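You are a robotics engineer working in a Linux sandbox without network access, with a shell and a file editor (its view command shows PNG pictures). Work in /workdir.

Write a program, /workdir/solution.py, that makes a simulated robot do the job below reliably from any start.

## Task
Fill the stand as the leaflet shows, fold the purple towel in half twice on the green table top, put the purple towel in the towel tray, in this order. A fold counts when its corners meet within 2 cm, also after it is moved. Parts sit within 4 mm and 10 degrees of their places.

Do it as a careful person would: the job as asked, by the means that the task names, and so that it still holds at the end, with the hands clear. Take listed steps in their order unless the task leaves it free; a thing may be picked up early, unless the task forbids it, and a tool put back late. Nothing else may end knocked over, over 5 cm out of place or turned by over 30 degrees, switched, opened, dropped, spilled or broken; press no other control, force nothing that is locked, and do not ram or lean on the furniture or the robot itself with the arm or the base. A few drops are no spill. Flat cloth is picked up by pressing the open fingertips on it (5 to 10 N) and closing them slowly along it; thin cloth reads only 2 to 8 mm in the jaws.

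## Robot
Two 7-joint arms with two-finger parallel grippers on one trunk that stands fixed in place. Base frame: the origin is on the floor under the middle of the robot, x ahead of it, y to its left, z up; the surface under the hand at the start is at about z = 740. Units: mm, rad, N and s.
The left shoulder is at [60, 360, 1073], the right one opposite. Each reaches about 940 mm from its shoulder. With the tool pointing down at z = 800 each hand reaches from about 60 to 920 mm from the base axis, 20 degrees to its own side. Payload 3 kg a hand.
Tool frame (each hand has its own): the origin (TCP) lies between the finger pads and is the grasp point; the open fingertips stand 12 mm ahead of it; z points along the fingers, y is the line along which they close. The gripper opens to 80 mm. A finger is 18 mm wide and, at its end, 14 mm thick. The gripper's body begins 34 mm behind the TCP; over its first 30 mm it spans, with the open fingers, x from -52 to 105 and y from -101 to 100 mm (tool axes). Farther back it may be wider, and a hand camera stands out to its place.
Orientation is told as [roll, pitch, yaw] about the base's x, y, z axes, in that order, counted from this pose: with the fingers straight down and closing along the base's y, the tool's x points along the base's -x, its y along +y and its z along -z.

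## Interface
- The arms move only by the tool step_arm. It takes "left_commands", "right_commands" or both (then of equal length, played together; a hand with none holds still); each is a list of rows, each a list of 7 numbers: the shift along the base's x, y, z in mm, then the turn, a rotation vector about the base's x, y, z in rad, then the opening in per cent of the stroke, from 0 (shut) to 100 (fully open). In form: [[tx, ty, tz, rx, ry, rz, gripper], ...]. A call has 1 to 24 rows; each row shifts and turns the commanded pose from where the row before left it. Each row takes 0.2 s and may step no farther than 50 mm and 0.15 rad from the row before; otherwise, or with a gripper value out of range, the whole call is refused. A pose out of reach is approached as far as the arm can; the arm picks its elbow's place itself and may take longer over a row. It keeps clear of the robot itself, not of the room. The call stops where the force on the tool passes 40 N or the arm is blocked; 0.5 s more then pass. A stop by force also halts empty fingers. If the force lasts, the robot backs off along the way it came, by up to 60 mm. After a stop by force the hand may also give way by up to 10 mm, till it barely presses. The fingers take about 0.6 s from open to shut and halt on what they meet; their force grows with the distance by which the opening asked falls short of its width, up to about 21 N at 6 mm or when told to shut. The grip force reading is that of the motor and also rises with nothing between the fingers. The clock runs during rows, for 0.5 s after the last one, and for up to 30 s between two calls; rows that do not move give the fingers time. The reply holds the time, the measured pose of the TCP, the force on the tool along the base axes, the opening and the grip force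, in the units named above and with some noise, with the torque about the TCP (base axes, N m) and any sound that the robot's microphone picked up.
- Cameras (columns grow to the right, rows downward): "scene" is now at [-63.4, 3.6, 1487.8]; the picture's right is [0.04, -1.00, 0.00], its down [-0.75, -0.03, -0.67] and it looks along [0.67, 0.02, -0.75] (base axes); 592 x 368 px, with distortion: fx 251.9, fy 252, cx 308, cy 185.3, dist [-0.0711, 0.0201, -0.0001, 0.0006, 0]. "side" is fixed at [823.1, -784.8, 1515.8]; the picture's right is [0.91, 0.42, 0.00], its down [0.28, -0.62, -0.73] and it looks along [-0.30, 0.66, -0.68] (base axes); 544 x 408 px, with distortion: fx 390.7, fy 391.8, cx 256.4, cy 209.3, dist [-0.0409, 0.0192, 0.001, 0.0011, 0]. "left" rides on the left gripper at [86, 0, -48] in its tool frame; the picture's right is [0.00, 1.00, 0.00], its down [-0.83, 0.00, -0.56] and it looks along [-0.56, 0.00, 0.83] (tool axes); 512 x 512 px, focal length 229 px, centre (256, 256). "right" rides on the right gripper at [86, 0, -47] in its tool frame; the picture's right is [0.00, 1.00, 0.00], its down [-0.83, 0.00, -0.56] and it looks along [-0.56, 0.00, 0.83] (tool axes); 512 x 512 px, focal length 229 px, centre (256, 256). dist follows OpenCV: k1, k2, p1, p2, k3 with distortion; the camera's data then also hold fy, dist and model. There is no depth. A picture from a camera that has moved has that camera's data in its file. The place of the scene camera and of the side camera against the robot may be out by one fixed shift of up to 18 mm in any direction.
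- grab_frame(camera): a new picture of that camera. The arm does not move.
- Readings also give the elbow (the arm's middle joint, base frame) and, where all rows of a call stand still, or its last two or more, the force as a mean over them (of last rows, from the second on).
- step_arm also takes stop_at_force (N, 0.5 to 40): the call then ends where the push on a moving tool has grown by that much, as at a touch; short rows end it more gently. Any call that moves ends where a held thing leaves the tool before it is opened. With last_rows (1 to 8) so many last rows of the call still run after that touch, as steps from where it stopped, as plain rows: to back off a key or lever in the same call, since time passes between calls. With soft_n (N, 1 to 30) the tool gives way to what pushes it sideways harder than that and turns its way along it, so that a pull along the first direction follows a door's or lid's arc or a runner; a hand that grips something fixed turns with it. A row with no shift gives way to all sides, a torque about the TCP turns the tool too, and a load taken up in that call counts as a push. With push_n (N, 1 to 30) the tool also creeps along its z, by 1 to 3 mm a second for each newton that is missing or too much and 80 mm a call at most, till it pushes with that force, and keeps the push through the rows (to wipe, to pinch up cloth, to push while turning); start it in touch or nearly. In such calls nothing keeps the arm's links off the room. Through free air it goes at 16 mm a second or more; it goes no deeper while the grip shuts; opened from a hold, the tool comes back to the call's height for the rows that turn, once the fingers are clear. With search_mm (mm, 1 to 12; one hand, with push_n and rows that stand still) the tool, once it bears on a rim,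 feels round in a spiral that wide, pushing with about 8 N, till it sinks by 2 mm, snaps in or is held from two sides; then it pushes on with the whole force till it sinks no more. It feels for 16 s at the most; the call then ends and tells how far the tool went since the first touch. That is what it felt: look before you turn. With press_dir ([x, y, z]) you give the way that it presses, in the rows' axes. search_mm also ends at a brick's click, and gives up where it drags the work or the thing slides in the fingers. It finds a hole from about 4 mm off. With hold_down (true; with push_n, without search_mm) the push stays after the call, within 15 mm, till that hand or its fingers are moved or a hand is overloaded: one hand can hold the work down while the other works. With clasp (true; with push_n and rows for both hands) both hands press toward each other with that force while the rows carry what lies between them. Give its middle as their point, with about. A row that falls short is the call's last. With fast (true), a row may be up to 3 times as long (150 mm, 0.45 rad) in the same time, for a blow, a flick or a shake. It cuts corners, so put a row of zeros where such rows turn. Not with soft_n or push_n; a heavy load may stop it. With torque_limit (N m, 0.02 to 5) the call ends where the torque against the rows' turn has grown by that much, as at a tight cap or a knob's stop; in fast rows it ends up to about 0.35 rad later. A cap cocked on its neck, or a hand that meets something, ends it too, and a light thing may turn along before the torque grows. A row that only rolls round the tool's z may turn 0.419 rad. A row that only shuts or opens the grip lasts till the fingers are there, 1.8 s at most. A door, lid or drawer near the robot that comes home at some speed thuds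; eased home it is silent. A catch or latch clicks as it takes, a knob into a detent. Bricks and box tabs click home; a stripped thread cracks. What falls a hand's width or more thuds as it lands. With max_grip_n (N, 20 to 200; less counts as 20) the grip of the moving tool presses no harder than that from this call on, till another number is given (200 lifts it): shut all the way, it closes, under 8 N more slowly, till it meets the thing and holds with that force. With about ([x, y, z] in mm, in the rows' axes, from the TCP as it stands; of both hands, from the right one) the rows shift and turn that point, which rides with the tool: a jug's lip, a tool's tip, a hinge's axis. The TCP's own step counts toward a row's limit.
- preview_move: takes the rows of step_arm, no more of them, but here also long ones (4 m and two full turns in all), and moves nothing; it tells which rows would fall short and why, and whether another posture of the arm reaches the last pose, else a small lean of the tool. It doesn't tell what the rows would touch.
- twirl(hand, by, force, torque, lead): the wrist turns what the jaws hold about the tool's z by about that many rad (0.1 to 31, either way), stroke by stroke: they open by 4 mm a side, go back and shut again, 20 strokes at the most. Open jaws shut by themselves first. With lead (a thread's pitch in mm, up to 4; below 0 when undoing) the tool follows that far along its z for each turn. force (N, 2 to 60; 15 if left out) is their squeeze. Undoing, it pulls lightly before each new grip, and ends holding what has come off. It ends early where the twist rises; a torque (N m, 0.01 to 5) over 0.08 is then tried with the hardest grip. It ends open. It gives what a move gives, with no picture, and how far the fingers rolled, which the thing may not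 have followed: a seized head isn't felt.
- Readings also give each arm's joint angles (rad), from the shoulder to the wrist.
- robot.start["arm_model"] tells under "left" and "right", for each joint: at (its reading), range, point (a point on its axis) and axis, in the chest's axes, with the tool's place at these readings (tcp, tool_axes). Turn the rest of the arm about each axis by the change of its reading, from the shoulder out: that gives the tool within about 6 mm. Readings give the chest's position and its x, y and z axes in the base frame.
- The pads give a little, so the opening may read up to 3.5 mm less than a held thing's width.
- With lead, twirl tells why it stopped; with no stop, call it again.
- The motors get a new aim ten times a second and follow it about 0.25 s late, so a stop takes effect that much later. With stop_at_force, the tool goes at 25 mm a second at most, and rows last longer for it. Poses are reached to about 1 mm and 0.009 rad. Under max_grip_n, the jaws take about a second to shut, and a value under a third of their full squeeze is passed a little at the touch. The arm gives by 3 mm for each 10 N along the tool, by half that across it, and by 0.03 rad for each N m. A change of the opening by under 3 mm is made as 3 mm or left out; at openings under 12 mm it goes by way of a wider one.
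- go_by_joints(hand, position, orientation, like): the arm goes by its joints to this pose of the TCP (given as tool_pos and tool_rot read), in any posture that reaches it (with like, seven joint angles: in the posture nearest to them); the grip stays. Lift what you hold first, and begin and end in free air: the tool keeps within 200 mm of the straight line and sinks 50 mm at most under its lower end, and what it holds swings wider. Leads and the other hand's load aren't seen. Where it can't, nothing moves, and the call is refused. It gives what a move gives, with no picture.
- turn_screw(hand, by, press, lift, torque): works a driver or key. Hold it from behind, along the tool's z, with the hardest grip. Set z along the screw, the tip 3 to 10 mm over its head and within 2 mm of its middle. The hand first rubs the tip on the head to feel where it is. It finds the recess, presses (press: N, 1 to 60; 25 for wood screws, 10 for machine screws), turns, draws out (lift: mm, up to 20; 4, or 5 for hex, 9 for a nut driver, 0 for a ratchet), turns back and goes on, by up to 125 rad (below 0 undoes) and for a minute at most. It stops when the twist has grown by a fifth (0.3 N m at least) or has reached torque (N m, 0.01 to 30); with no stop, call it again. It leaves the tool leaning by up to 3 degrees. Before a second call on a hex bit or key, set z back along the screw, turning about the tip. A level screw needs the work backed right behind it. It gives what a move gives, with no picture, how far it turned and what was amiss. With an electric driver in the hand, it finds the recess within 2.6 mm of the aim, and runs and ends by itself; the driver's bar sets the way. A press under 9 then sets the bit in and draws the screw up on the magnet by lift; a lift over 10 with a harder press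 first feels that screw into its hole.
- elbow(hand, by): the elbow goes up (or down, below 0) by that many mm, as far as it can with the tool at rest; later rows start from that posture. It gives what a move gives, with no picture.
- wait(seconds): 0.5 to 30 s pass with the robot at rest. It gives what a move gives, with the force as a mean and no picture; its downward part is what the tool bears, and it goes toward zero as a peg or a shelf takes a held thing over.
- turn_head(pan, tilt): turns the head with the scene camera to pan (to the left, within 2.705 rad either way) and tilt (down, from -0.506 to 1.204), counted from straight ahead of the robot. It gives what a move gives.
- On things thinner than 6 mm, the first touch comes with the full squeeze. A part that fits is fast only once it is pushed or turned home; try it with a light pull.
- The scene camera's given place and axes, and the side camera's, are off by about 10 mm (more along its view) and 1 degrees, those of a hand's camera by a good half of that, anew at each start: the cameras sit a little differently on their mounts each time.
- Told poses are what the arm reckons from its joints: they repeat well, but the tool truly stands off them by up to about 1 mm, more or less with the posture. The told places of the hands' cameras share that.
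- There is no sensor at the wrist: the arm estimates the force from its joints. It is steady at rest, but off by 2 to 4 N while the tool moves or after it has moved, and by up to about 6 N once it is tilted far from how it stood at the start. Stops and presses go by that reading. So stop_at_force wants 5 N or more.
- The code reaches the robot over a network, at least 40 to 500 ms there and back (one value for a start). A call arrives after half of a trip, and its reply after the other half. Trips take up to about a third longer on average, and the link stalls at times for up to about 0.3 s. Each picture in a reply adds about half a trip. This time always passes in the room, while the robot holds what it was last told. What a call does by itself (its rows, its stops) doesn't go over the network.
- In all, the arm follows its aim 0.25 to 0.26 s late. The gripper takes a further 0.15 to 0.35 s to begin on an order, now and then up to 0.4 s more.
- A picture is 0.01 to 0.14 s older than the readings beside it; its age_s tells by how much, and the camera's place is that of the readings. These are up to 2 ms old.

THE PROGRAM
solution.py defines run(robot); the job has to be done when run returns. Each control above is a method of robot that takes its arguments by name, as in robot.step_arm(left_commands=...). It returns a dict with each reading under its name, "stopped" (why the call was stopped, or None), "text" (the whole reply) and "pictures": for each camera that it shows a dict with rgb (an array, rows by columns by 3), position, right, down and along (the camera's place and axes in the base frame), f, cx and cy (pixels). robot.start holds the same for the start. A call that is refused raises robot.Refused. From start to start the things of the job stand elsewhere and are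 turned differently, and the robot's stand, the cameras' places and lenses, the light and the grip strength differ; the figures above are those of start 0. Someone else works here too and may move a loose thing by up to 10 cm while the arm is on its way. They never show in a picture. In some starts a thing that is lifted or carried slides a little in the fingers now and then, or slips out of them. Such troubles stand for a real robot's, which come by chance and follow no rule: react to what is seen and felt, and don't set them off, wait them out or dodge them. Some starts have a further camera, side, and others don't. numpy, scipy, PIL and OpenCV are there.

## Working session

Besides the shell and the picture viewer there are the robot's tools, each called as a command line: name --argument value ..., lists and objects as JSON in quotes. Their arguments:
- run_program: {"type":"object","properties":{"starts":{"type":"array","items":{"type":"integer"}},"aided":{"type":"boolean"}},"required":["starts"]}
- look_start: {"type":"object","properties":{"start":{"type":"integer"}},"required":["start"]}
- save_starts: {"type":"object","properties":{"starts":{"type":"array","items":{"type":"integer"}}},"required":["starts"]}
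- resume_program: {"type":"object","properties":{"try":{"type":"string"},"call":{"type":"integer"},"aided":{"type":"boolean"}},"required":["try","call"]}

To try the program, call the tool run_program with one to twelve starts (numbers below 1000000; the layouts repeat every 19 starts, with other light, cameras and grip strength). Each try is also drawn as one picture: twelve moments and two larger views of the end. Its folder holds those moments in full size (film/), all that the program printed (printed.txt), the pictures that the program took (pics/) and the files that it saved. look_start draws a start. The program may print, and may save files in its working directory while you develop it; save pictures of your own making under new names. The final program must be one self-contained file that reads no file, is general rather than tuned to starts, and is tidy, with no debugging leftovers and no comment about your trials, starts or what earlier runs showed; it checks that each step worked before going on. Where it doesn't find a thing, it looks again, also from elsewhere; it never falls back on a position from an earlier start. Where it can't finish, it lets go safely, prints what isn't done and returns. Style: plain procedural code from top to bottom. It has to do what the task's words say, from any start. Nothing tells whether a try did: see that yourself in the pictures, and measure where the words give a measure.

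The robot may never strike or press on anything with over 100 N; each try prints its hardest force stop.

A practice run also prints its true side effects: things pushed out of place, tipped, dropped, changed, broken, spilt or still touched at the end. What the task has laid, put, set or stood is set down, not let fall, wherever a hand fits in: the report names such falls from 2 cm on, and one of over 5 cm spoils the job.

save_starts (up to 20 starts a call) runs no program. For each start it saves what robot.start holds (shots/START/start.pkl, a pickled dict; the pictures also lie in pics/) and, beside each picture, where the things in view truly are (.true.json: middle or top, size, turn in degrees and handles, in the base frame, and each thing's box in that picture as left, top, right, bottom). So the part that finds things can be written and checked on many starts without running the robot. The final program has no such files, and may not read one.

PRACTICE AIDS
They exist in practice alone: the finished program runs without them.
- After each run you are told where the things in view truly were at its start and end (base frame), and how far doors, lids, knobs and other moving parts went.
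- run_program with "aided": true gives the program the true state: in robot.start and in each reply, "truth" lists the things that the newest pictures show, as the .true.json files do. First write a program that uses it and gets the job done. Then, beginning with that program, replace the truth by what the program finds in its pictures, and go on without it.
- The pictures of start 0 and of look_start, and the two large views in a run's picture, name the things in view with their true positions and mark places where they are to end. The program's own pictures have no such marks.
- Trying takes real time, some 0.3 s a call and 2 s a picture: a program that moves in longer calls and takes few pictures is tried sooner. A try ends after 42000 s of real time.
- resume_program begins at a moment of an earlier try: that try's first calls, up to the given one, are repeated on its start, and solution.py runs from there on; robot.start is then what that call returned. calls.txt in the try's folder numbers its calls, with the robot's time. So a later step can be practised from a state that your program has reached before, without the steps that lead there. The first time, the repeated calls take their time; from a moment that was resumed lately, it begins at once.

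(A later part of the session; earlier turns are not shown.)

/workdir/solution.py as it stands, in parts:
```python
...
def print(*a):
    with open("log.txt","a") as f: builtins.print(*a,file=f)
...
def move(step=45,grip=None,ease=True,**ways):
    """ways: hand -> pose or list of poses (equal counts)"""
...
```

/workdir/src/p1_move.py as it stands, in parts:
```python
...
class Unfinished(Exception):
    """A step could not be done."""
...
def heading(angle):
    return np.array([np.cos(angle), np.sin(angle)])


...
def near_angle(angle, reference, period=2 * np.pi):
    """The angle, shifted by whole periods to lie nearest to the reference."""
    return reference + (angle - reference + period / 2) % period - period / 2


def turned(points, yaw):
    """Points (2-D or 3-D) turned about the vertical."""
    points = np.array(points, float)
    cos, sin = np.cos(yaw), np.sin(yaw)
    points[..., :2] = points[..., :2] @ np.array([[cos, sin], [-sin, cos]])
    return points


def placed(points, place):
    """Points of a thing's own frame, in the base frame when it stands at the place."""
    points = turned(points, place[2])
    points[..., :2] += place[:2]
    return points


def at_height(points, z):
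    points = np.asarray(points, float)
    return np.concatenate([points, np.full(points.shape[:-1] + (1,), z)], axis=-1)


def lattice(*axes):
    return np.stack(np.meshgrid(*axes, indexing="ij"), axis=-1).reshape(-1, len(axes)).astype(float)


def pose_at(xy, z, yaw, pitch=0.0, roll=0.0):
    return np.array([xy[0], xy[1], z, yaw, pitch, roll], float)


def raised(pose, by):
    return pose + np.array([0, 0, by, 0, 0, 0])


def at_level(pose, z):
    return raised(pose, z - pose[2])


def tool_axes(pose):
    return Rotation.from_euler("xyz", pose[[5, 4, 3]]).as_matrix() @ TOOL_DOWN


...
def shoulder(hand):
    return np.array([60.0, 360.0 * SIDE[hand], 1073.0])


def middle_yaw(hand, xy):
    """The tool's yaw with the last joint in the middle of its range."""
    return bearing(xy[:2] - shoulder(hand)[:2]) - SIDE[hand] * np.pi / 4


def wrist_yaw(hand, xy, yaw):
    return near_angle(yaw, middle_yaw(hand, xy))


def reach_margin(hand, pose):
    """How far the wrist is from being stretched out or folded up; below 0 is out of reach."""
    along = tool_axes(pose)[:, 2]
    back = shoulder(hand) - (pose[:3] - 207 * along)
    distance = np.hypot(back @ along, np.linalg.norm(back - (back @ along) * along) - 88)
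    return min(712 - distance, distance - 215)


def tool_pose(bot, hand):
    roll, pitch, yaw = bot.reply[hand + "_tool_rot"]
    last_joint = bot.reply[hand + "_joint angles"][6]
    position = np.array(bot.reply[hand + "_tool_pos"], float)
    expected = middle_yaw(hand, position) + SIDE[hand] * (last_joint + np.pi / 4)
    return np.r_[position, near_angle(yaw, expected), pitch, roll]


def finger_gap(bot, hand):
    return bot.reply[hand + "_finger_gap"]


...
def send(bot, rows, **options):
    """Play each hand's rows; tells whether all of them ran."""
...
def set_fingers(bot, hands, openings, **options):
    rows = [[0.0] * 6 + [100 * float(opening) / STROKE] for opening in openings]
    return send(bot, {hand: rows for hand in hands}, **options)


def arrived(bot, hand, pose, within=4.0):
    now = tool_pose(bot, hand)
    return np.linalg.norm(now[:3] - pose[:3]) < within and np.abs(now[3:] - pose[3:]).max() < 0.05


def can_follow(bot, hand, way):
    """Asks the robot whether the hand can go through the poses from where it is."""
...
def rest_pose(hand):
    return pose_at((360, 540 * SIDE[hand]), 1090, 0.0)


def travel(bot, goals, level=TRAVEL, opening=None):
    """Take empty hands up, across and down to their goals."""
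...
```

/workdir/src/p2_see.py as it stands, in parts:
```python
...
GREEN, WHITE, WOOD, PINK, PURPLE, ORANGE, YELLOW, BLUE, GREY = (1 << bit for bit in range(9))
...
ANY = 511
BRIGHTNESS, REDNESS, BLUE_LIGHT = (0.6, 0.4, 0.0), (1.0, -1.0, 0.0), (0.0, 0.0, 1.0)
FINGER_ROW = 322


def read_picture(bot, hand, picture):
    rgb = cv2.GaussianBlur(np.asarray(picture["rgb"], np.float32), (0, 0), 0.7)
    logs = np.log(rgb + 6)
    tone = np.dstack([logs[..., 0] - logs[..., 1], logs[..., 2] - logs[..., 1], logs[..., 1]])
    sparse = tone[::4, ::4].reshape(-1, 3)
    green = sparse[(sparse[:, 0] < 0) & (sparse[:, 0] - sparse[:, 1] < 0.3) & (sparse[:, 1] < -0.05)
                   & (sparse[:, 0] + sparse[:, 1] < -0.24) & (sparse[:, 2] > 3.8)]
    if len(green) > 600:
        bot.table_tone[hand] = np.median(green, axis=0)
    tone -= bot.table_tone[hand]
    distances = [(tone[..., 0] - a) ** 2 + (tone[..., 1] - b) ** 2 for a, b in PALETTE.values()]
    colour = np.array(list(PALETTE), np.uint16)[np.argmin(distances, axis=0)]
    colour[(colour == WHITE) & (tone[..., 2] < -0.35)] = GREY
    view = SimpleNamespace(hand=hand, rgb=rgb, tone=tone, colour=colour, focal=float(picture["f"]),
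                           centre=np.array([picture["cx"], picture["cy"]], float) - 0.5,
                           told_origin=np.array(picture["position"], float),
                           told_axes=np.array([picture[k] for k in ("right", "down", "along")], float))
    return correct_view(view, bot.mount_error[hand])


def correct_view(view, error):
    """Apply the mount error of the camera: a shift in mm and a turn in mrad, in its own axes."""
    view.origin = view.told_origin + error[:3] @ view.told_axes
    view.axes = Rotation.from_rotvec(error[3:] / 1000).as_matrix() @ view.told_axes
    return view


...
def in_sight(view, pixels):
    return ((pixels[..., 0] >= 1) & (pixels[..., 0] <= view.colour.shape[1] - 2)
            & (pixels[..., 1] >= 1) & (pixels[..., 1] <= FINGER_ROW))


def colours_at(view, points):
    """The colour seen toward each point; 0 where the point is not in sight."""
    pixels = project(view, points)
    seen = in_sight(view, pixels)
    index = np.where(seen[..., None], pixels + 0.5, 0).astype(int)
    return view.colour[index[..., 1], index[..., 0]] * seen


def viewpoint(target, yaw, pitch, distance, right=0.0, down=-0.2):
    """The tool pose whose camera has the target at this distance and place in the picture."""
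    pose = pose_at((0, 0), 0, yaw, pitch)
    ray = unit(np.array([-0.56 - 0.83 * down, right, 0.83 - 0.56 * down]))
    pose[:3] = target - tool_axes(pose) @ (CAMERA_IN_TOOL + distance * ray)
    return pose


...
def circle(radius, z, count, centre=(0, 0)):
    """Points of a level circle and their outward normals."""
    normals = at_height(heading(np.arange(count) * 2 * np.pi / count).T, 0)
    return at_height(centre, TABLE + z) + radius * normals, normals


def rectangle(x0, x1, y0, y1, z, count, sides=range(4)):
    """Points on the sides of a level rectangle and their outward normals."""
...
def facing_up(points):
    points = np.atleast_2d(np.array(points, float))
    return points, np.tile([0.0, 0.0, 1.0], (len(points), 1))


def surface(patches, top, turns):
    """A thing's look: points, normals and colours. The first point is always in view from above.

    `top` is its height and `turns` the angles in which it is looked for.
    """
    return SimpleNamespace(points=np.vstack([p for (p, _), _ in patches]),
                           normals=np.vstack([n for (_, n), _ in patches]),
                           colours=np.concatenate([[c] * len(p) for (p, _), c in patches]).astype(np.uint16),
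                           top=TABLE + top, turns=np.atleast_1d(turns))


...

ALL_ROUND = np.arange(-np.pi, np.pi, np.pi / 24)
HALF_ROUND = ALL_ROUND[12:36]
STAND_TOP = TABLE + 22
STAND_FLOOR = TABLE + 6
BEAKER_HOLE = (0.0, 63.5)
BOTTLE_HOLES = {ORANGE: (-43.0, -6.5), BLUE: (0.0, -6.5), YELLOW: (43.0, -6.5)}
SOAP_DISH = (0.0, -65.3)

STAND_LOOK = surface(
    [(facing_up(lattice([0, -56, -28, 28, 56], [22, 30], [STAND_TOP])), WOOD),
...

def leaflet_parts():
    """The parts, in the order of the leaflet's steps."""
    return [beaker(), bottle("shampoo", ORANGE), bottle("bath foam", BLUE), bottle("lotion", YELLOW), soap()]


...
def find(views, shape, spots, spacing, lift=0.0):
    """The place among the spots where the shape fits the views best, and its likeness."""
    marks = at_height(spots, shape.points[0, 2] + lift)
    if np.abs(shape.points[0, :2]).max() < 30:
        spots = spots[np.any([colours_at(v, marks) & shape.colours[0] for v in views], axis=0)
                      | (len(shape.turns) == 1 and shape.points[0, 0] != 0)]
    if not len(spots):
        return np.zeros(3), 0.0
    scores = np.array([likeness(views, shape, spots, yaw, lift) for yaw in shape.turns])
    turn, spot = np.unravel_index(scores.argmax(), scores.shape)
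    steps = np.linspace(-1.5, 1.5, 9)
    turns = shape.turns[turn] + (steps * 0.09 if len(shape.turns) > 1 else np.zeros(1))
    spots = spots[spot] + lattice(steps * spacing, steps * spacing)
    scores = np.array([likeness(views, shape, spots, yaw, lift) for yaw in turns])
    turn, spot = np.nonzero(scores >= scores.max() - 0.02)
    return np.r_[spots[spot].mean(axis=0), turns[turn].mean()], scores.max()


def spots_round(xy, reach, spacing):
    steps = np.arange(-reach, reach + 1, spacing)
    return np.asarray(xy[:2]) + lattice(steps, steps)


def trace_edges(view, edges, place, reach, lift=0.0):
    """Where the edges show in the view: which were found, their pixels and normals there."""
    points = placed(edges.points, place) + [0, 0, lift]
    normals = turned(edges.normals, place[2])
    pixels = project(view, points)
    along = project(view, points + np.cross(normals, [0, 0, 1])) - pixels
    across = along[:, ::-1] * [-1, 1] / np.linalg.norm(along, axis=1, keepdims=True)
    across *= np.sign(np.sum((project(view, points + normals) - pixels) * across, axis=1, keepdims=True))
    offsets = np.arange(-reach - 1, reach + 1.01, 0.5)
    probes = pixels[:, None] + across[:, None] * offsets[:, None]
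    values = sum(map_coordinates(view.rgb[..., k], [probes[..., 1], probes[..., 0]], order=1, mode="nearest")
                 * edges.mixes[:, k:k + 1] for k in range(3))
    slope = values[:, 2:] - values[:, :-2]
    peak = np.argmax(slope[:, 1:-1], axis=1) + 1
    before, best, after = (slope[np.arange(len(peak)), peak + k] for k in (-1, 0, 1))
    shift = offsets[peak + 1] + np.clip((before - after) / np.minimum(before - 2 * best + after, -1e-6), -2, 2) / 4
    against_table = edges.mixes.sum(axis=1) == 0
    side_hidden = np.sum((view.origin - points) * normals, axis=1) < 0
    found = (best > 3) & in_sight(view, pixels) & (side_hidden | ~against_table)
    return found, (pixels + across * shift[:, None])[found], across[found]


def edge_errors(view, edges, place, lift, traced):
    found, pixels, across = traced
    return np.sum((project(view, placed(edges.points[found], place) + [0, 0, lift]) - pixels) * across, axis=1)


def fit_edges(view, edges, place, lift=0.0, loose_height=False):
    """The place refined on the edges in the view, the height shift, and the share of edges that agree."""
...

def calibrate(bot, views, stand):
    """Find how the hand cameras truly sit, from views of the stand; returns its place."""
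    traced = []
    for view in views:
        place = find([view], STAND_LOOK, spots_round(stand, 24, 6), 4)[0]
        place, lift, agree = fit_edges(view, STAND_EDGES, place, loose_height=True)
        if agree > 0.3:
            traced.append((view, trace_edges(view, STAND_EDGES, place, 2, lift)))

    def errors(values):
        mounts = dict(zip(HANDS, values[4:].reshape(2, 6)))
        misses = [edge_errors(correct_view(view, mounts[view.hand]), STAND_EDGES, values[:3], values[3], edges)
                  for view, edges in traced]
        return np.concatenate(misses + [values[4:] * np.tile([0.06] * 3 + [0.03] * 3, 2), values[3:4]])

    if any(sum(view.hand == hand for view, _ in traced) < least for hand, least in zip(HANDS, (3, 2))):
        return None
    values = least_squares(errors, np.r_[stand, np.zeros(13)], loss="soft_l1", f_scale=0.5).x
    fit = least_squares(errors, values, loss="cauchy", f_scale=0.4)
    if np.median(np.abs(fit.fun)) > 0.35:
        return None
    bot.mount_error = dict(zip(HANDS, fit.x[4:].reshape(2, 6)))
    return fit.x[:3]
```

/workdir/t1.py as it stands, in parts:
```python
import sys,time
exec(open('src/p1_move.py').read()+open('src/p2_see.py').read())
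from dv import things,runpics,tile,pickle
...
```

View /workdir/v/a.png

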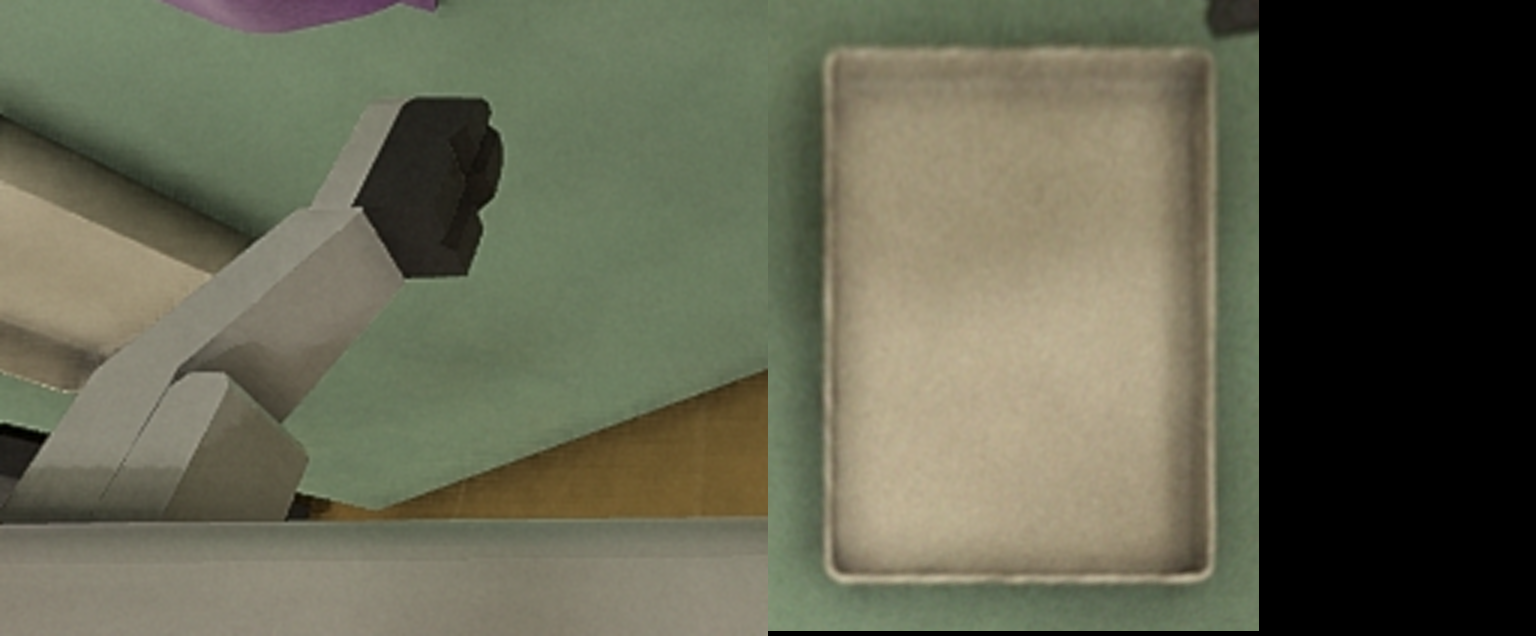

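```bash
cd /workdir; python3 - <<'EOF'
s=open('src/p2_see.py').read()
def rep(a,b,n=1):
    global s
    assert s.count(a)>=1,a
    s=s.replace(a,b)
rep('''BRIGHTNESS, REDNESS, BLUE_LIGHT = (0.6, 0.4, 0.0), (1.0, -1.0, 0.0), (0.0, 0.0, 1.0)
FINGER_ROW = 322
''','''# Mixes of red, green and blue that grow across an edge.
BRIGHTER, DARKER, LESS_RED, LESS_PALE = (0.6, 0.4, 0.0), (-0.7, -0.3, 0.0), (-1.0, 1.0, 0.0), (0.0, -0.5, -0.5)
# The rows of a hand camera's picture at which the fingers and the gripper's body begin.
FINGER_ROW, BODY_ROW = 322, 462
''')
rep('''                           centre=np.array([picture["cx"], picture["cy"]], float) - 0.5,
''','''                           centre=np.array([picture["cx"], picture["cy"]], float) - 0.5,
                           between_fingers=2.1 * finger_gap(bot, hand) / 2 - 5,
''')
rep('''    return ((pixels[..., 0] >= 1) & (pixels[..., 0] <= view.colour.shape[1] - 2)
            & (pixels[..., 1] >= 1) & (pixels[..., 1] <= FINGER_ROW))
''','''    aside = np.abs(pixels[..., 0] - view.centre[0])
    last_row = np.where(aside < view.between_fingers, BODY_ROW, FINGER_ROW)
    return (aside < view.centre[0] - 1) & (pixels[..., 1] >= 1) & (pixels[..., 1] <= last_row)
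''')
i=s.index('def surface('); j=s.index('ALL_ROUND =')
s=s[:i]+'''def surface(patches, turns=0.0):
    """A thing's look: points, normals and the colours they may show, and the turns to try."""
    return SimpleNamespace(points=np.vstack([p for (p, _), _ in patches]),
                           normals=np.vstack([n for (_, n), _ in patches]),
                           colours=np.concatenate([[c] * len(p) for (p, _), c in patches]).astype(np.uint16),
                           turns=np.atleast_1d(turns))


def outline(inner=(), outer=()):
    """A thing's edges: points, normals and the mix that grows outward across each.

    An outer edge counts only where the wall under it is hidden.
    """
    pieces = [*inner, *outer]
    points = np.vstack([p for (p, _), _ in pieces])
    return SimpleNamespace(points=points, normals=np.vstack([n for (_, n), _ in pieces]),
                           mixes=np.vstack([[mix] * len(p) for (p, _), mix in pieces]),
                           inner=np.arange(len(points)) < sum(len(p) for (p, _), _ in inner))


def column(radius, height):
    """Points all over an upright cylinder."""
    return np.vstack([circle(radius, z, int(radius) + 4)[0] for z in np.arange(height, 0, -14)])


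'''+s[j:]
i=s.index('STAND_LOOK ='); j=s.index('def leaflet_parts')
s=s[:i]+'''STAND = SimpleNamespace(
    name="stand",
    look=surface([(facing_up(lattice([0, -56, -28, 28, 56], [22, 30], [STAND_TOP])), WOOD),
                  (facing_up(lattice([-56, -38, 38, 56], [50, 70, 90], [STAND_TOP])), WOOD),
                  (facing_up(lattice([-56, -20, 20, 56], [-55, -72, -90], [STAND_FLOOR])), WOOD | PINK),
                  (facing_up(circle(5, 17, 8, BOTTLE_HOLES[BLUE])[0]), BLUE | GREY | WHITE),
                  (facing_up(rectangle(-76, 76, -109, 109, 12, 7)[0]), ANY - WOOD)], ALL_ROUND),
    edges=outline(inner=[(circle(25.7, 22, 36, BEAKER_HOLE), BRIGHTER),
                         *((circle(14.4, 22, 20, hole), BRIGHTER) for hole in BOTTLE_HOLES.values()),
                         (rectangle(-34.4, 34.4, -88.8, -41.7, 14, 8), BRIGHTER)],
                  outer=[(rectangle(-64, 64, -34, 97.5, 22, 16, range(3)), LESS_RED)]),
    hull=np.vstack([lattice(np.linspace(-64, 64, 12), np.linspace(-34, 98, 12), [STAND_TOP]),
                    rectangle(-38, 38, -92, -38, 14, 9)[0], rectangle(-64, 64, -98, -34, 6, 12)[0]]))

TRAY_FLOOR = TABLE + 4
TRAY = SimpleNamespace(
    name="tray",
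    look=surface([(facing_up(lattice([0, -60, 60], [0, -100, 100], [TRAY_FLOOR])), WHITE | GREY | PURPLE),
                  (facing_up(rectangle(-100, 100, -140, 140, 15, 8)[0]), WHITE | GREY),
                  (facing_up(rectangle(-122, 122, -162, 162, 15, 8)[0]), GREEN | PURPLE)], HALF_ROUND),
    edges=outline(outer=[(rectangle(-110, 110, -150, 150, 25, 30), DARKER)]),
    hull=np.vstack([rectangle(-110, 110, -150, 150, 25, 20)[0], lattice([-108, 108], [-148, 148], [TABLE + 25])]))


def on_leaflet(across, up):
    """Points of the leaning leaflet, from the middle of its lower edge."""
    spots = lattice(across, up)
    return np.c_[0.47 * spots[:, 1], spots[:, 0], TABLE + 0.88 * spots[:, 1]]


LEAFLET = SimpleNamespace(
    name="leaflet",
    look=surface([(facing_up(on_leaflet(np.linspace(-200, 200, 20), [7])), WHITE),
                  (facing_up(on_leaflet([-202, 202], [20, 40, 70, 100, 140, 180, 230, 280])), WHITE),
                  (facing_up(lattice([-8], np.linspace(-200, 200, 20), [TABLE])), GREEN),
                  (facing_up(lattice([0, 5, 10], [-220, 220], [TABLE])), GREEN)], np.linspace(-0.5, 0.5, 11)),
    hull=np.vstack([on_leaflet(np.linspace(-212, 212, 29), np.linspace(0, 302, 21)),
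                    lattice(np.linspace(0, 195, 14), [-212, 212], [TABLE + 5])]))


def bottle(name, colour):
    cap = np.vstack([[0, 0, TABLE + 76], circle(5.5, 76, 8)[0]])
    hint = surface([(facing_up(circle(10, z, 6)[0]), colour) for z in (6, 13, 52)])
    upright = surface([(facing_up(cap), WHITE), (facing_up(circle(12, 56, 12)[0]), colour),
                       (circle(13.3, 8, 12), colour), (circle(13.3, 34, 8), WHITE | GREY),
                       (facing_up(circle(17, 76, 8)[0]), ANY - WHITE)])
    return SimpleNamespace(name=name, hint=hint, look=upright, edges=outline(outer=[(circle(9, 76, 28), LESS_PALE)]),
                           hull=np.vstack([column(13.5, 60), circle(9, 76, 12)[0]]), height=76.0, is_round=True,
                           grips=[(0.0, 27.0)], grip_height=50.0, seat=BOTTLE_HOLES[colour])


def beaker():
    upright = surface([(facing_up(circle(24.2, 75, 20)[0]), WHITE), (facing_up(circle(9, 75, 8)[0]), GREY | GREEN),
                       (facing_up(circle(15, 75, 8)[0]), GREY | WHITE), (circle(25, 40, 8), WHITE | GREY),
                       (facing_up(circle(33, 75, 16)[0]), GREEN | GREY | PURPLE | WOOD)])
    edges = outline(inner=[(circle(22.9, 75, 36), BRIGHTER)], outer=[(circle(25.7, 75, 36), DARKER)])
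    return SimpleNamespace(name="beaker", hint=upright, look=upright, edges=edges, hull=column(25.7, 75), height=75.0,
                           is_round=True, grips=[(0.0, 51.0)], grip_height=56.0, seat=BEAKER_HOLE)


def soap():
    upright = surface([(facing_up(lattice([0, -27, 27], [0, -16, 16], [TABLE + 22])), PINK),
                       (facing_up(rectangle(-28, 28, -17, 17, 22, 4)[0]), PINK),
                       (facing_up(rectangle(-39, 39, -28, 28, 11, 4)[0]), ANY - PINK)], HALF_ROUND)
    return SimpleNamespace(name="soap", hint=surface([(facing_up(circle(14, 20, 12)[0]), PINK)]), look=upright,
                           edges=outline(outer=[(rectangle(-32, 32, -21, 21, 18, 12), LESS_RED)]),
                           hull=lattice(np.linspace(-32, 32, 7), np.linspace(-21, 21, 5), [TABLE + 22]), height=22.0,
                           is_round=False, grips=[(np.pi / 2, 64.0), (0.0, 42.0)], grip_height=23.0, seat=SOAP_DISH)


'''+s[j:]
rep('''    marks = at_height(spots, shape.points[0, 2] + lift)
    if np.abs(shape.points[0, :2]).max() < 30:
        spots = spots[np.any([colours_at(v, marks) & shape.colours[0] for v in views], axis=0)
                      | (len(shape.turns) == 1 and shape.points[0, 0] != 0)]
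''','''    if len(shape.turns) > 1:
        middles = at_height(spots, shape.points[0, 2] + lift)
        spots = spots[np.any([colours_at(view, middles) > GREEN for view in views], axis=0)]
''')
rep('''    against_table = edges.mixes.sum(axis=1) == 0
    side_hidden = np.sum((view.origin - points) * normals, axis=1) < 0
    found = (best > 3) & in_sight(view, pixels) & (side_hidden | ~against_table)
''','''    wall_hidden = np.sum((view.origin - points) * normals, axis=1) < 0
    found = (best > 3) & in_sight(view, pixels) & (edges.inner | wall_hidden)
''')
i=s.index('def calibrate(')
s=s[:i]+'''def calibrate(bot, views, thing):
    """Find how a hand's camera truly sits, from its views of a thing; tells whether that worked."""
    traced = []
    for view in views:
        place = find([view], thing.look, spots_round(thing.place, 24, 6), 6)[0]
        place, lift, agree = fit_edges(view, thing.edges, place, loose_height=True)
        if agree > 0.3:
            place[2] = near_angle(place[2], thing.place[2], np.pi)
            traced.append((view, trace_edges(view, thing.edges, place, 2, lift)))

    def errors(values):
        misses = [edge_errors(correct_view(view, values[4:]), thing.edges, values[:3], values[3], edges)
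                  for view, edges in traced]
        return np.concatenate(misses + [values[4:] * np.repeat([0.06, 0.03], 3), values[3:4]])

    if len(traced) < 4:
        return False
    values = least_squares(errors, np.r_[thing.place, np.zeros(7)], loss="soft_l1", f_scale=0.5).x
    fit = least_squares(errors, values, loss="cauchy", f_scale=0.4)
    if np.median(np.abs(fit.fun)) > 0.35:
        return False
    thing.place, bot.mount_error[views[0].hand] = fit.x[:3], fit.x[4:]
    return True


'''
open('src/p2_see.py','w').write(s)
EOF
cat > src/p3_stand.py <<'EOF'
# ---------------------------------------------------------------- the table and what is on it

def survey(bot, spots=((380, 330), (560, 210))):
    """Pictures of the whole table, from both hands."""
    views = []
    for x, y in spots:
        travel(bot, {hand: pose_at((x, y * SIDE[hand]), 1130, 0.0, 0.15) for hand in HANDS}, opening=STROKE)
        views += [look(bot, hand) for hand in HANDS]
    return views


def find_table(views):
    """The lowest and highest x and y of the green top."""
    xs, ys = np.arange(100, 1100, 8), np.arange(-1000, 1000, 8)
    spots = at_height(lattice(xs, ys), TABLE)
    green = np.any([colours_at(view, spots) == GREEN for view in views], axis=0).reshape(len(xs), len(ys))
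    green = cv2.morphologyEx(green.astype(np.uint8), cv2.MORPH_OPEN, np.ones((5, 5), np.uint8))
    top = spots[largest_patch(green).ravel(), :2]
    return np.percentile(top, [0.1, 99.9], axis=0) if len(top) else None


def largest_patch(mask):
    count, labels, stats, _ = cv2.connectedComponentsWithStats(mask.astype(np.uint8))
    return labels == 1 + np.argmax(stats[1:, cv2.CC_STAT_AREA]) if count > 1 else labels > 0


def inside(spots, place, half_x, half_y):
    """Which spots lie in a rectangle about the place."""
    return np.all(np.abs(turned(spots - place[:2], -place[2])) < (half_x, half_y), axis=-1)


def table_spots(scene, spacing, margin=0.0):
    (x0, y0), (x1, y1) = scene.table
    return lattice(np.arange(x0 + margin, x1 - margin, spacing), np.arange(y0 + margin, y1 - margin, spacing))


def open_spots(scene, spacing, margin=0.0):
    """Spots of the table off the stand, the tray and the leaflet."""
    spots = table_spots(scene, spacing, margin)
    behind_edge = placed([150, 0], scene.leaflet.place)
    return spots[~(inside(spots, scene.stand.place, 64 + margin, 98 + margin)
                   | inside(spots, scene.tray.place, 110 + margin, 150 + margin)
                   | inside(spots, np.r_[behind_edge, scene.leaflet.place[2]], 150 + margin, 210 + margin))]


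def find_furnishings(scene, views):
    """Note where the table, the stand, the tray and the leaflet are; tells whether all were seen."""
    scene.table = find_table(views)
    if scene.table is None:
        return False
    spots = table_spots(scene, 10)
    for thing, least, size in ((scene.tray, 0.8, (130, 170)), (scene.stand, 0.75, (70, 100)),
                               (scene.leaflet, 0.7, (0, 0))):
        thing.place, score = find(views, thing.look, spots, 10)
        if score < least:
            return False
        spots = spots[~inside(spots, thing.place, *size)]
    return True


def find_loose_parts(scene, views):
    """Note roughly where the parts are that aren't in the stand yet."""
    spots = open_spots(scene, 6, 10)
    for part in scene.parts:
        if not part.seated:
            place, score = find(views, part.hint, spots, 6)
            part.place = place if score > (0.7 if part.hint is part.look else 0.25) else None


def obstacles(scene, without=None):
    """Points on everything that a hand has to keep clear of."""
    things = [scene.stand, scene.tray, scene.leaflet]
    clouds = [placed(thing.hull, thing.place) for thing in things]
    clouds += [placed(part.hull, part.place) + [0, 0, SEAT_DEPTH * part.seated]
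               for part in scene.parts if part is not without and part.place is not None]
    return np.vstack(clouds)


def clearance(pose, gap, points):
    """The least distance of the hand from the points; below 0 where they meet."""
    local = (points - pose[:3]) @ tool_axes(pose)
    local[:, 1] = np.abs(local[:, 1])
    boxes = np.array([[(-9, gap / 2, -6), (9, gap / 2 + 16, 12)], [(-11, gap / 2, -34), (11, gap / 2 + 25, -6)],
                      [(-52, -101, -130), (52, 101, -34)], [(52, -32, -130), (107, 32, -34)],
                      [(-70, -70, -280), (70, 70, -130)]])
    beyond = np.maximum(boxes[:, :1] - local, local - boxes[:, 1:])
    return (np.linalg.norm(np.maximum(beyond, 0), axis=2) + np.minimum(beyond.max(axis=2), 0)).min()


def can_take(hand, pose):
    """Whether the pose lies within the hand's reach and the turn of its wrist."""
    return reach_margin(hand, pose) > 0 and abs(pose[3] - middle_yaw(hand, pose)) < 2.6


def calibration_poses(scene, hand, thing, distance):
    """Free poses from which the hand's camera sees the thing in many ways."""
    target, points = at_height(thing.place[:2], STAND_TOP), obstacles(scene)
    poses = []
    for turn, pitch, nearer in ((1.7, 0.4, 0.92), (0.8, 0.0, 1.0), (0.0, 0.55, 0.83), (-0.8, 0.0, 1.0),
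                                (-1.6, 0.55, 0.72), (-2.3, 0.1, 1.0)):
        yaw = middle_yaw(hand, target) + SIDE[hand] * turn
        tries = [viewpoint(target, yaw, pitch * share, distance * (1 + (nearer - 1) * share))
                 for share in (1.0, 0.6, 0.3)]
        poses += [pose for pose in tries if can_take(hand, pose) and clearance(pose, STROKE, points) > 35][:1]
    return poses


def calibrate_cameras(bot, scene):
    """Calibrate the left camera on the stand and the right one on the tray."""
    targets = {"left": (scene.stand, 240), "right": (scene.tray, 340)}
    poses = {hand: calibration_poses(scene, hand, *target) for hand, target in targets.items()}
    views = {hand: [] for hand in targets}
    while any(poses.values()):
        goals = {hand: poses[hand].pop() for hand in poses if poses[hand]}
        travel(bot, goals, level=TABLE + 190)
        for hand in goals:
            views[hand].append(look(bot, hand))
    return all([calibrate(bot, views[hand], thing) for hand, (thing, _) in targets.items()])


def look_round(bot, scene):
    """Find everything on the table and calibrate the cameras."""
    for spots in (((380, 330), (560, 210)), ((340, 480), (480, 300), (640, 200)), ((420, 220), (600, 400))):
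        views = survey(bot, spots)
        if find_furnishings(scene, views):
            find_loose_parts(scene, views)
            if calibrate_cameras(bot, scene):
                views = [correct_view(view, bot.mount_error[view.hand]) for view in views]
                scene.table = find_table(views)
                scene.leaflet.place = find(views, LEAFLET.look, spots_round(scene.leaflet.place, 30, 5), 5)[0]
                find_loose_parts(scene, views)
                return
    raise Unfinished("the stand, the tray and the leaflet were not all found")


# ---------------------------------------------------------------- filling the stand

SEAT_DEPTH = STAND_FLOOR - TABLE
CARRY_LIFT = 96.0
LEANS = (0.0, 0.14, -0.14, 0.28, -0.28, 0.52, -0.52)


def grip_pose(part, grip, place, lift=0.0):
    """The tool's pose on a part that stands at the place, so far above the table."""
    yaw = wrist_yaw("left", place, place[2] + grip.turn)
    height = TABLE + part.grip_height + lift + 3 * abs(np.sin(grip.lean))
    return pose_at(place[:2] + grip.offset * heading(yaw), height, yaw, grip.lean)


def seat_of(scene, part):
    return np.r_[placed(part.seat, scene.stand.place), scene.stand.place[2]]


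def best_turn(part, grip, place, lift, gap, points):
    """The turn of the part at the place that suits the hand best: (worth, place)."""
    points = points[np.linalg.norm(points[:, :2] - place[:2], axis=1) < 260]
    options = [(-np.inf, place)]
    for turn in ALL_ROUND[::2] if part.is_round else (0.0, np.pi) if lift else (0.0,):
        option = place + [0, 0, turn]
        pose = grip_pose(part, grip, option, lift)
        if can_take("left", pose) and can_take("left", grip_pose(part, grip, option, CARRY_LIFT)):
            room = clearance(pose, gap, points) if len(points) else np.inf
            strain = abs(pose[3] - middle_yaw("left", pose))
            options.append((min(room, 6) + 0.25 * min(room, 25) - 0.5 * strain, option))
    return max(options, key=lambda option: option[0])


def plan_grips(scene, part, goal, goal_lift):
    """Ways to take the part and set it at the goal, the best first: (grip, pick place, set place)."""
    points = obstacles(scene, without=part)
    plans = []
    for turn, width in part.grips:
        for flip, offset in [(0.0, 0.0)] if part.is_round else lattice([0, np.pi], [0, -7]):
            for lean in LEANS:
                grip = SimpleNamespace(turn=turn + flip, lean=lean, offset=offset, width=width)
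                worth, pick = best_turn(part, grip, part.place, 0.0, min(width + 24, STROKE), points)
                goal_worth, put = best_turn(part, grip, goal, goal_lift, width + 8, points)
                if min(worth, goal_worth) > 0:
                    plans.append((worth + goal_worth - 6 * abs(lean) - 0.1 * abs(offset), grip, pick, put))
    return [plan[1:] for plan in sorted(plans, key=lambda plan: -plan[0])]


def choose_grip(bot, scene, part, goal, goal_lift):
    """The best way that the arm can follow, or None."""
    for grip, pick, put in plan_grips(scene, part, goal, goal_lift)[:6]:
        over_pick, over_put = (grip_pose(part, grip, place, CARRY_LIFT) for place in (pick, put))
        way = [over_pick, grip_pose(part, grip, pick), over_pick, over_put, grip_pose(part, grip, put, goal_lift)]
        if can_follow(bot, "left", way):
            return grip, pick, put
    return None


def camera_over(target, pose, height):
    """The pose shifted so that the camera is this high straight above the target."""
    return np.r_[target + [0, 0, height] - tool_axes(pose) @ CAMERA_IN_TOOL, pose[3:]]


def measure_part(view, part, lift=0.0, reach=30):
    """The part's exact place, near where it was last seen; None where it isn't there."""
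    place, score = find([view], part.look, spots_round(part.place, reach, 3), 3, lift)
    place, _, agree = fit_edges(view, part.edges, place, lift)
    if score < 0.65 or agree < 0.4:
        return None
    place[2] = part.place[2] if part.is_round else near_angle(place[2], part.place[2], np.pi)
    return place


def inspect_part(bot, scene, part):
    """Look at the part from straight above and note its exact place; tells whether it is there."""
    lift = SEAT_DEPTH * part.seated
    target, points = at_height(part.place[:2], TABLE + part.height + lift), obstacles(scene)
    now = tool_pose(bot, "left")[3]
    poses = [camera_over(target, pose_at(target, 0, wrist_yaw("left", target, now + turn), pitch), 135)
             for pitch in (0.0, 0.3) for turn in (0, 0.6, -0.6, 1.2, -1.2, 2.0, -2.0, 3.0)]
    poses = [at_level(pose, max(pose[2], TRAVEL - 25)) for pose in poses]
    pose = next((pose for pose in poses if can_take("left", pose) and clearance(pose, STROKE, points) > 15), poses[0])
    travel(bot, {"left": pose}, opening=STROKE)
    place = measure_part(look(bot, "left"), part, lift)
    if place is not None:
        part.place = place
    return place is not None


def locate_part(bot, scene, part):
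    """Find the part anew and measure its place."""
    for spots in ((), ((380, 330), (560, 210)), ((340, 480), (480, 300), (640, 200))):
        if spots:
            find_loose_parts(scene, survey(bot, spots))
        if part.place is not None and inspect_part(bot, scene, part):
            return
    raise Unfinished(f"the {part.name} was not found")


def settle(bot, hand, pose):
    """Bring the hand to the pose as exactly as it goes."""
    for _ in range(3):
        if not arrived(bot, hand, pose, 0.35):
            move(bot, {hand: pose})


def holds(bot, grip):
    return abs(finger_gap(bot, "left") - grip.width + 1.5) < 5


def pick_part(bot, part, grip, pick):
    """Take the part, if it still stands where it was measured, and lift it."""
    pose = grip_pose(part, grip, pick)
    above = at_level(pose, TABLE + part.height + 24)
    if not travel(bot, {"left": above}, opening=min(grip.width + 24, STROKE)):
        return False
    place, score = find([look(bot, "left")], part.look, spots_round(part.place, 15, 3), 3)
    if score < 0.6 or np.linalg.norm(place[:2] - part.place[:2]) > 5:
        return False
    if move(bot, {"left": pose}, stop_at_force=9):
        settle(bot, "left", pose)
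        set_fingers(bot, ["left"], [grip.width + 4, 0], max_grip_n=20)
        if holds(bot, grip):
            return move(bot, {"left": raised(pose, CARRY_LIFT)}, step=30) and holds(bot, grip)
    let_go(bot, grip)
    return False


def let_go(bot, grip):
    set_fingers(bot, ["left"], [grip.width + 8] * 2)
    pose = tool_pose(bot, "left")
    move(bot, {"left": at_level(pose, max(pose[2], TRAVEL))}, step=30)


def measure_stand(bot, scene, pose):
    """Look at the stand with the hand turned and raised as in the pose; tells whether it is there."""
    over = at_level(camera_over(at_height(scene.stand.place[:2], STAND_TOP), pose, 0), pose[2])
    over[:2] -= 45 * heading(pose[3])
    points = obstacles(scene)
    for share in (1.0, 0.7, 0.4, 0.0):
        goal = pose + share * (over - pose)
        if can_take("left", goal) and clearance(goal, STROKE, points) > 10:
            break
    move(bot, {"left": goal}, step=30)
    view = look(bot, "left")
    for reach in (0, 130):
        place = find([view], STAND.look, spots_round(scene.stand.place, reach, 8), 8)[0] if reach else scene.stand.place
        place, _, agree = fit_edges(view, STAND.edges, place)
        if agree > 0.25:
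            scene.stand.place = place
            for part in scene.parts:
                if part.seated:
                    part.place = seat_of(scene, part)
            return True
    return False


def insert_part(bot, scene, part, grip, put):
    """Carry the held part to its seat and set it in; tells whether it went down all the way."""
    turn = put[2] - scene.stand.place[2]
    if not (measure_stand(bot, scene, grip_pose(part, grip, put, CARRY_LIFT)) and holds(bot, grip)):
        return False
    put = seat_of(scene, part) + [0, 0, turn]
    home = grip_pose(part, grip, put, SEAT_DEPTH)
    at_rim = raised(home, STAND_TOP - STAND_FLOOR + 3)
    move(bot, {"left": [raised(home, CARRY_LIFT - SEAT_DEPTH), raised(at_rim, 14)]}, step=25)
    settle(bot, "left", raised(at_rim, 14))
    move(bot, {"left": raised(home, -1)}, step=4, stop_at_force=6)
    if tool_pose(bot, "left")[2] > home[2] + 4:
        send(bot, {"left": [[0.0] * 7] * 4}, push_n=7, search_mm=5)
    return holds(bot, grip) and tool_pose(bot, "left")[2] < home[2] + 4


def free_spot(scene, part):
    """An open spot in easy reach of the left hand, near the part."""
    spots = open_spots(scene, 20, 60)
    spots = spots[np.abs(np.linalg.norm(spots - shoulder("left")[:2], axis=1) - 480) < 140]
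    points = np.vstack([obstacles(scene, without=part)[::3, :2], scene.towel])
    room = np.linalg.norm(spots[:, None] - points, axis=2).min(axis=1)
    best = np.argmax(np.minimum(room, 120) - 0.05 * np.linalg.norm(spots - part.place[:2], axis=1))
    return np.r_[spots[best], part.place[2]]


def set_aside(bot, scene, part, grip, spot):
    """Stand the held part on the table."""
    pose = grip_pose(part, grip, best_turn(part, grip, spot, 0.1, grip.width + 8, obstacles(scene, part))[1])
    now = tool_pose(bot, "left")
    move(bot, {"left": [at_level(now, pose[2] + CARRY_LIFT), raised(pose, CARRY_LIFT), raised(pose, 25)]}, step=25)
    move(bot, {"left": raised(pose, -2)}, step=5, stop_at_force=6)
    let_go(bot, grip)
    part.place = spot


def seat_part(bot, scene, part):
    """Put one part in its place in the stand and see that it sits there."""
    for _ in range(6):
        locate_part(bot, scene, part)
        plan = choose_grip(bot, scene, part, seat_of(scene, part), SEAT_DEPTH)
        by_way_of = None if plan else free_spot(scene, part)
        plan = plan or choose_grip(bot, scene, part, by_way_of, 0.1)
        if plan is None:
            raise Unfinished(f"the {part.name} is out of reach")
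        grip, pick, put = plan
        if not pick_part(bot, part, grip, pick):
            continue
        if by_way_of is None and insert_part(bot, scene, part, grip, put):
            let_go(bot, grip)
            part.place, part.seated = seat_of(scene, part), True
            if inspect_part(bot, scene, part) and np.linalg.norm(part.place[:2] - seat_of(scene, part)[:2]) < 4:
                return
            part.seated = False
        elif holds(bot, grip):
            set_aside(bot, scene, part, grip, free_spot(scene, part))
    raise Unfinished(f"the {part.name} is not in the stand")


def fill_stand(bot, scene):
    travel(bot, {"right": rest_pose("right")})
    for part in scene.parts:
        seat_part(bot, scene, part)


EOF
cat > src/p9_run.py <<'EOF'
# ---------------------------------------------------------------- the job

def begin(robot):
    bot = SimpleNamespace(robot=robot, reply=robot.start, opening={hand: STROKE for hand in HANDS},
                          table_tone={hand: np.array([-0.13, -0.23, 4.87]) for hand in HANDS},
                          mount_error={hand: np.zeros(6) for hand in HANDS})
    scene = SimpleNamespace(table=None, stand=STAND, tray=TRAY, leaflet=LEAFLET, parts=leaflet_parts(),
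                            towel=np.zeros((0, 2)))
    for part in scene.parts:
        part.place, part.seated = None, False
    return bot, scene


def run(robot):
    bot, scene = begin(robot)
    try:
        look_round(bot, scene)
        fill_stand(bot, scene)
    except Unfinished as trouble:
        print("Not done:", trouble)
EOF
cat > src/dev.py <<'EOF'


# ======== dev tail
import time as _time, pickle as _pickle, traceback as _tb, functools as _ft
np.set_printoptions(precision=2, suppress=True, linewidth=200)
_D = dict(t0=_time.time(), t=0.0, pics=[], truth={}, depth=0, n=0)
def log(*a):
    with open("log.txt", "a") as f: print(f"[{_D['n']}] {_D['t']:.0f}/{_time.time()-_D['t0']:.0f}", "  " * _D['depth'], *a, file=f)
def _truth(r):
    for x in r.get('truth') or []:
        if 'centre' in x or x['name'] not in _D['truth']: _D['truth'][x['name']] = x
class _Proxy:
    def __init__(s, r): s._r = r; s.start = r.start; s.Refused = r.Refused; _truth(r.start); _D['t'] = r.start['t']
    def __getattr__(s, name):
        def call(**k):
            _D['n'] += 1
            try: r = getattr(s._r, name)(**k)
            except s._r.Refused as e:
                log('REFUSED', name, str(e)[:200]); raise
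            _truth(r); _D['t'] = r.get('t', _D['t'])
            if name == 'grab_frame':
                _D['pics'].append(dict(hand=k['camera'], pic=r['pictures'][k['camera']], truth=r.get('truth'), n=_D['n'], gap=_D.get('gap', {}).get(k['camera'], 80),
                                       mount=_D['bot'].mount_error.get(k['camera']) if 'bot' in _D else None))
                log('pic', len(_D['pics']) - 1, k['camera'])
            elif name == 'preview_move':
                if 'short' in r['text']: log('preview', r['text'][:220])
            else:
                _D['gap'] = {h: r[h + '_finger_gap'] for h in HANDS}
                hs = [h for h in HANDS if h + '_commands' in k or k.get('hand') == h]
                extra = {a: b for a, b in k.items() if 'commands' not in a and name == 'step_arm'}
                log('.', name if name != 'step_arm' else len(k[hs[0] + '_commands']), extra or '', *[f"{h[0]} {r[h+'_tool_pos']} {np.array(r[h+'_tool_rot'])[::-1]} F{r[h+'_contact_force']} g{r[h+'_finger_gap']}" for h in hs], ('STOP ' + r['stopped'][:150]) if r.get('stopped') else '',
                    *[l[:200] for l in r['text'].split('\n') if 'sound' in l.lower() or 'search' in l.lower() or 'heard' in l.lower()])
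            return r
        return call
def _short(v):
    if isinstance(v, SimpleNamespace):
        if hasattr(v, 'name'): return v.name
        if hasattr(v, 'robot') or hasattr(v, 'parts') or hasattr(v, 'rgb') or hasattr(v, 'points') or hasattr(v, 'mask'): return ''
        return '{' + ' '.join(f'{a}={_short(b)}' for a, b in vars(v).items()) + '}'
    if isinstance(v, np.ndarray): return str(v) if v.size <= 12 else f'<{v.shape}>'
    if isinstance(v, (list, tuple)): return '(' + ' '.join(_short(x) for x in v[:6]) + ')'
    if isinstance(v, dict): return '{' + ' '.join(f'{a}:{_short(b)}' for a, b in v.items()) + '}'
    if isinstance(v, float): return f'{v:.2f}'
    return str(v)
def _trace(*names):
    for name in names:
        if name not in globals(): continue
        def wrap(f, name=name):
            def g(*a, **k):
                log('>', name, *[_short(x) for x in a]); _D['depth'] += 1
                try: r = f(*a, **k)
                finally: _D['depth'] -= 1
                log('<', name, _short(r)); return r
            return g
        globals()[name] = wrap(globals()[name])
def _result(*names):
    for name in names:
        if name not in globals(): continue
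        def wrap(f, name=name):
            def g(*a, **k):
                t = _time.process_time(); r = f(*a, **k); log('=', name, _short(r), f'{_time.process_time()-t:.1f}s'); return r
            return g
        globals()[name] = wrap(globals()[name])
_NAMES = {'stand': 'guest stand', 'tray': 'towel tray', 'beaker': 'guest beaker', 'shampoo': 'small shampoo bottle', 'bath foam': 'small bath foam bottle', 'lotion': 'small lotion bottle', 'soap': 'guest soap'}
def _check(name, things):
    f = globals()[name]
    def g(*a, **k):
        r = f(*a, **k)
        for th in things(*a):
            t = _D['truth'].get(_NAMES.get(th.name))
            if t and th.place is not None: log('   err', th.name, th.place[:2] - t['centre'][:2], round(float(np.degrees(near_angle(th.place[2] - np.radians(t['yaw']), 0, np.pi))), 1), 'z', t['foot_top_z'], 'tilt', t['tilt'])
        return r
    globals()[name] = g
_check('look_round', lambda b, s: [s.stand, s.tray, *s.parts]); _check('inspect_part', lambda b, s, p: [p]); _check('measure_stand', lambda b, s, p: [s.stand])
_trace('look_round', 'seat_part', 'pick_part', 'insert_part', 'set_aside', 'inspect_part', 'straighten')
_result('find', 'fit_edges', 'calibrate', 'choose_grip', 'find_table')
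_begin = begin
def begin(robot):
    bot, scene = _begin(robot); _D['bot'], _D['scene'] = bot, scene; return bot, scene
_run = run
def run(robot):
    try: (globals().get('dev_run') or _run)(_Proxy(robot))
    except Exception: log(_tb.format_exc()); print(_tb.format_exc()[-600:])
    finally:
        log('mount', _D['bot'].mount_error if 'bot' in _D else '')
        _pickle.dump(_D['pics'], open('pics.pkl', 'wb'))
EOF
cat > build.sh <<'EOF'
#!/bin/sh
cd /workdir; cat src/p[0-9]*.py "$@" > solution.py; python3 -c "import ast;ast.parse(open('solution.py').read())" && python3 -c "import solution" && wc -l solution.py
EOF
chmod +x build.sh; ./build.sh src/dev.py
```

```text
983 solution.py
```

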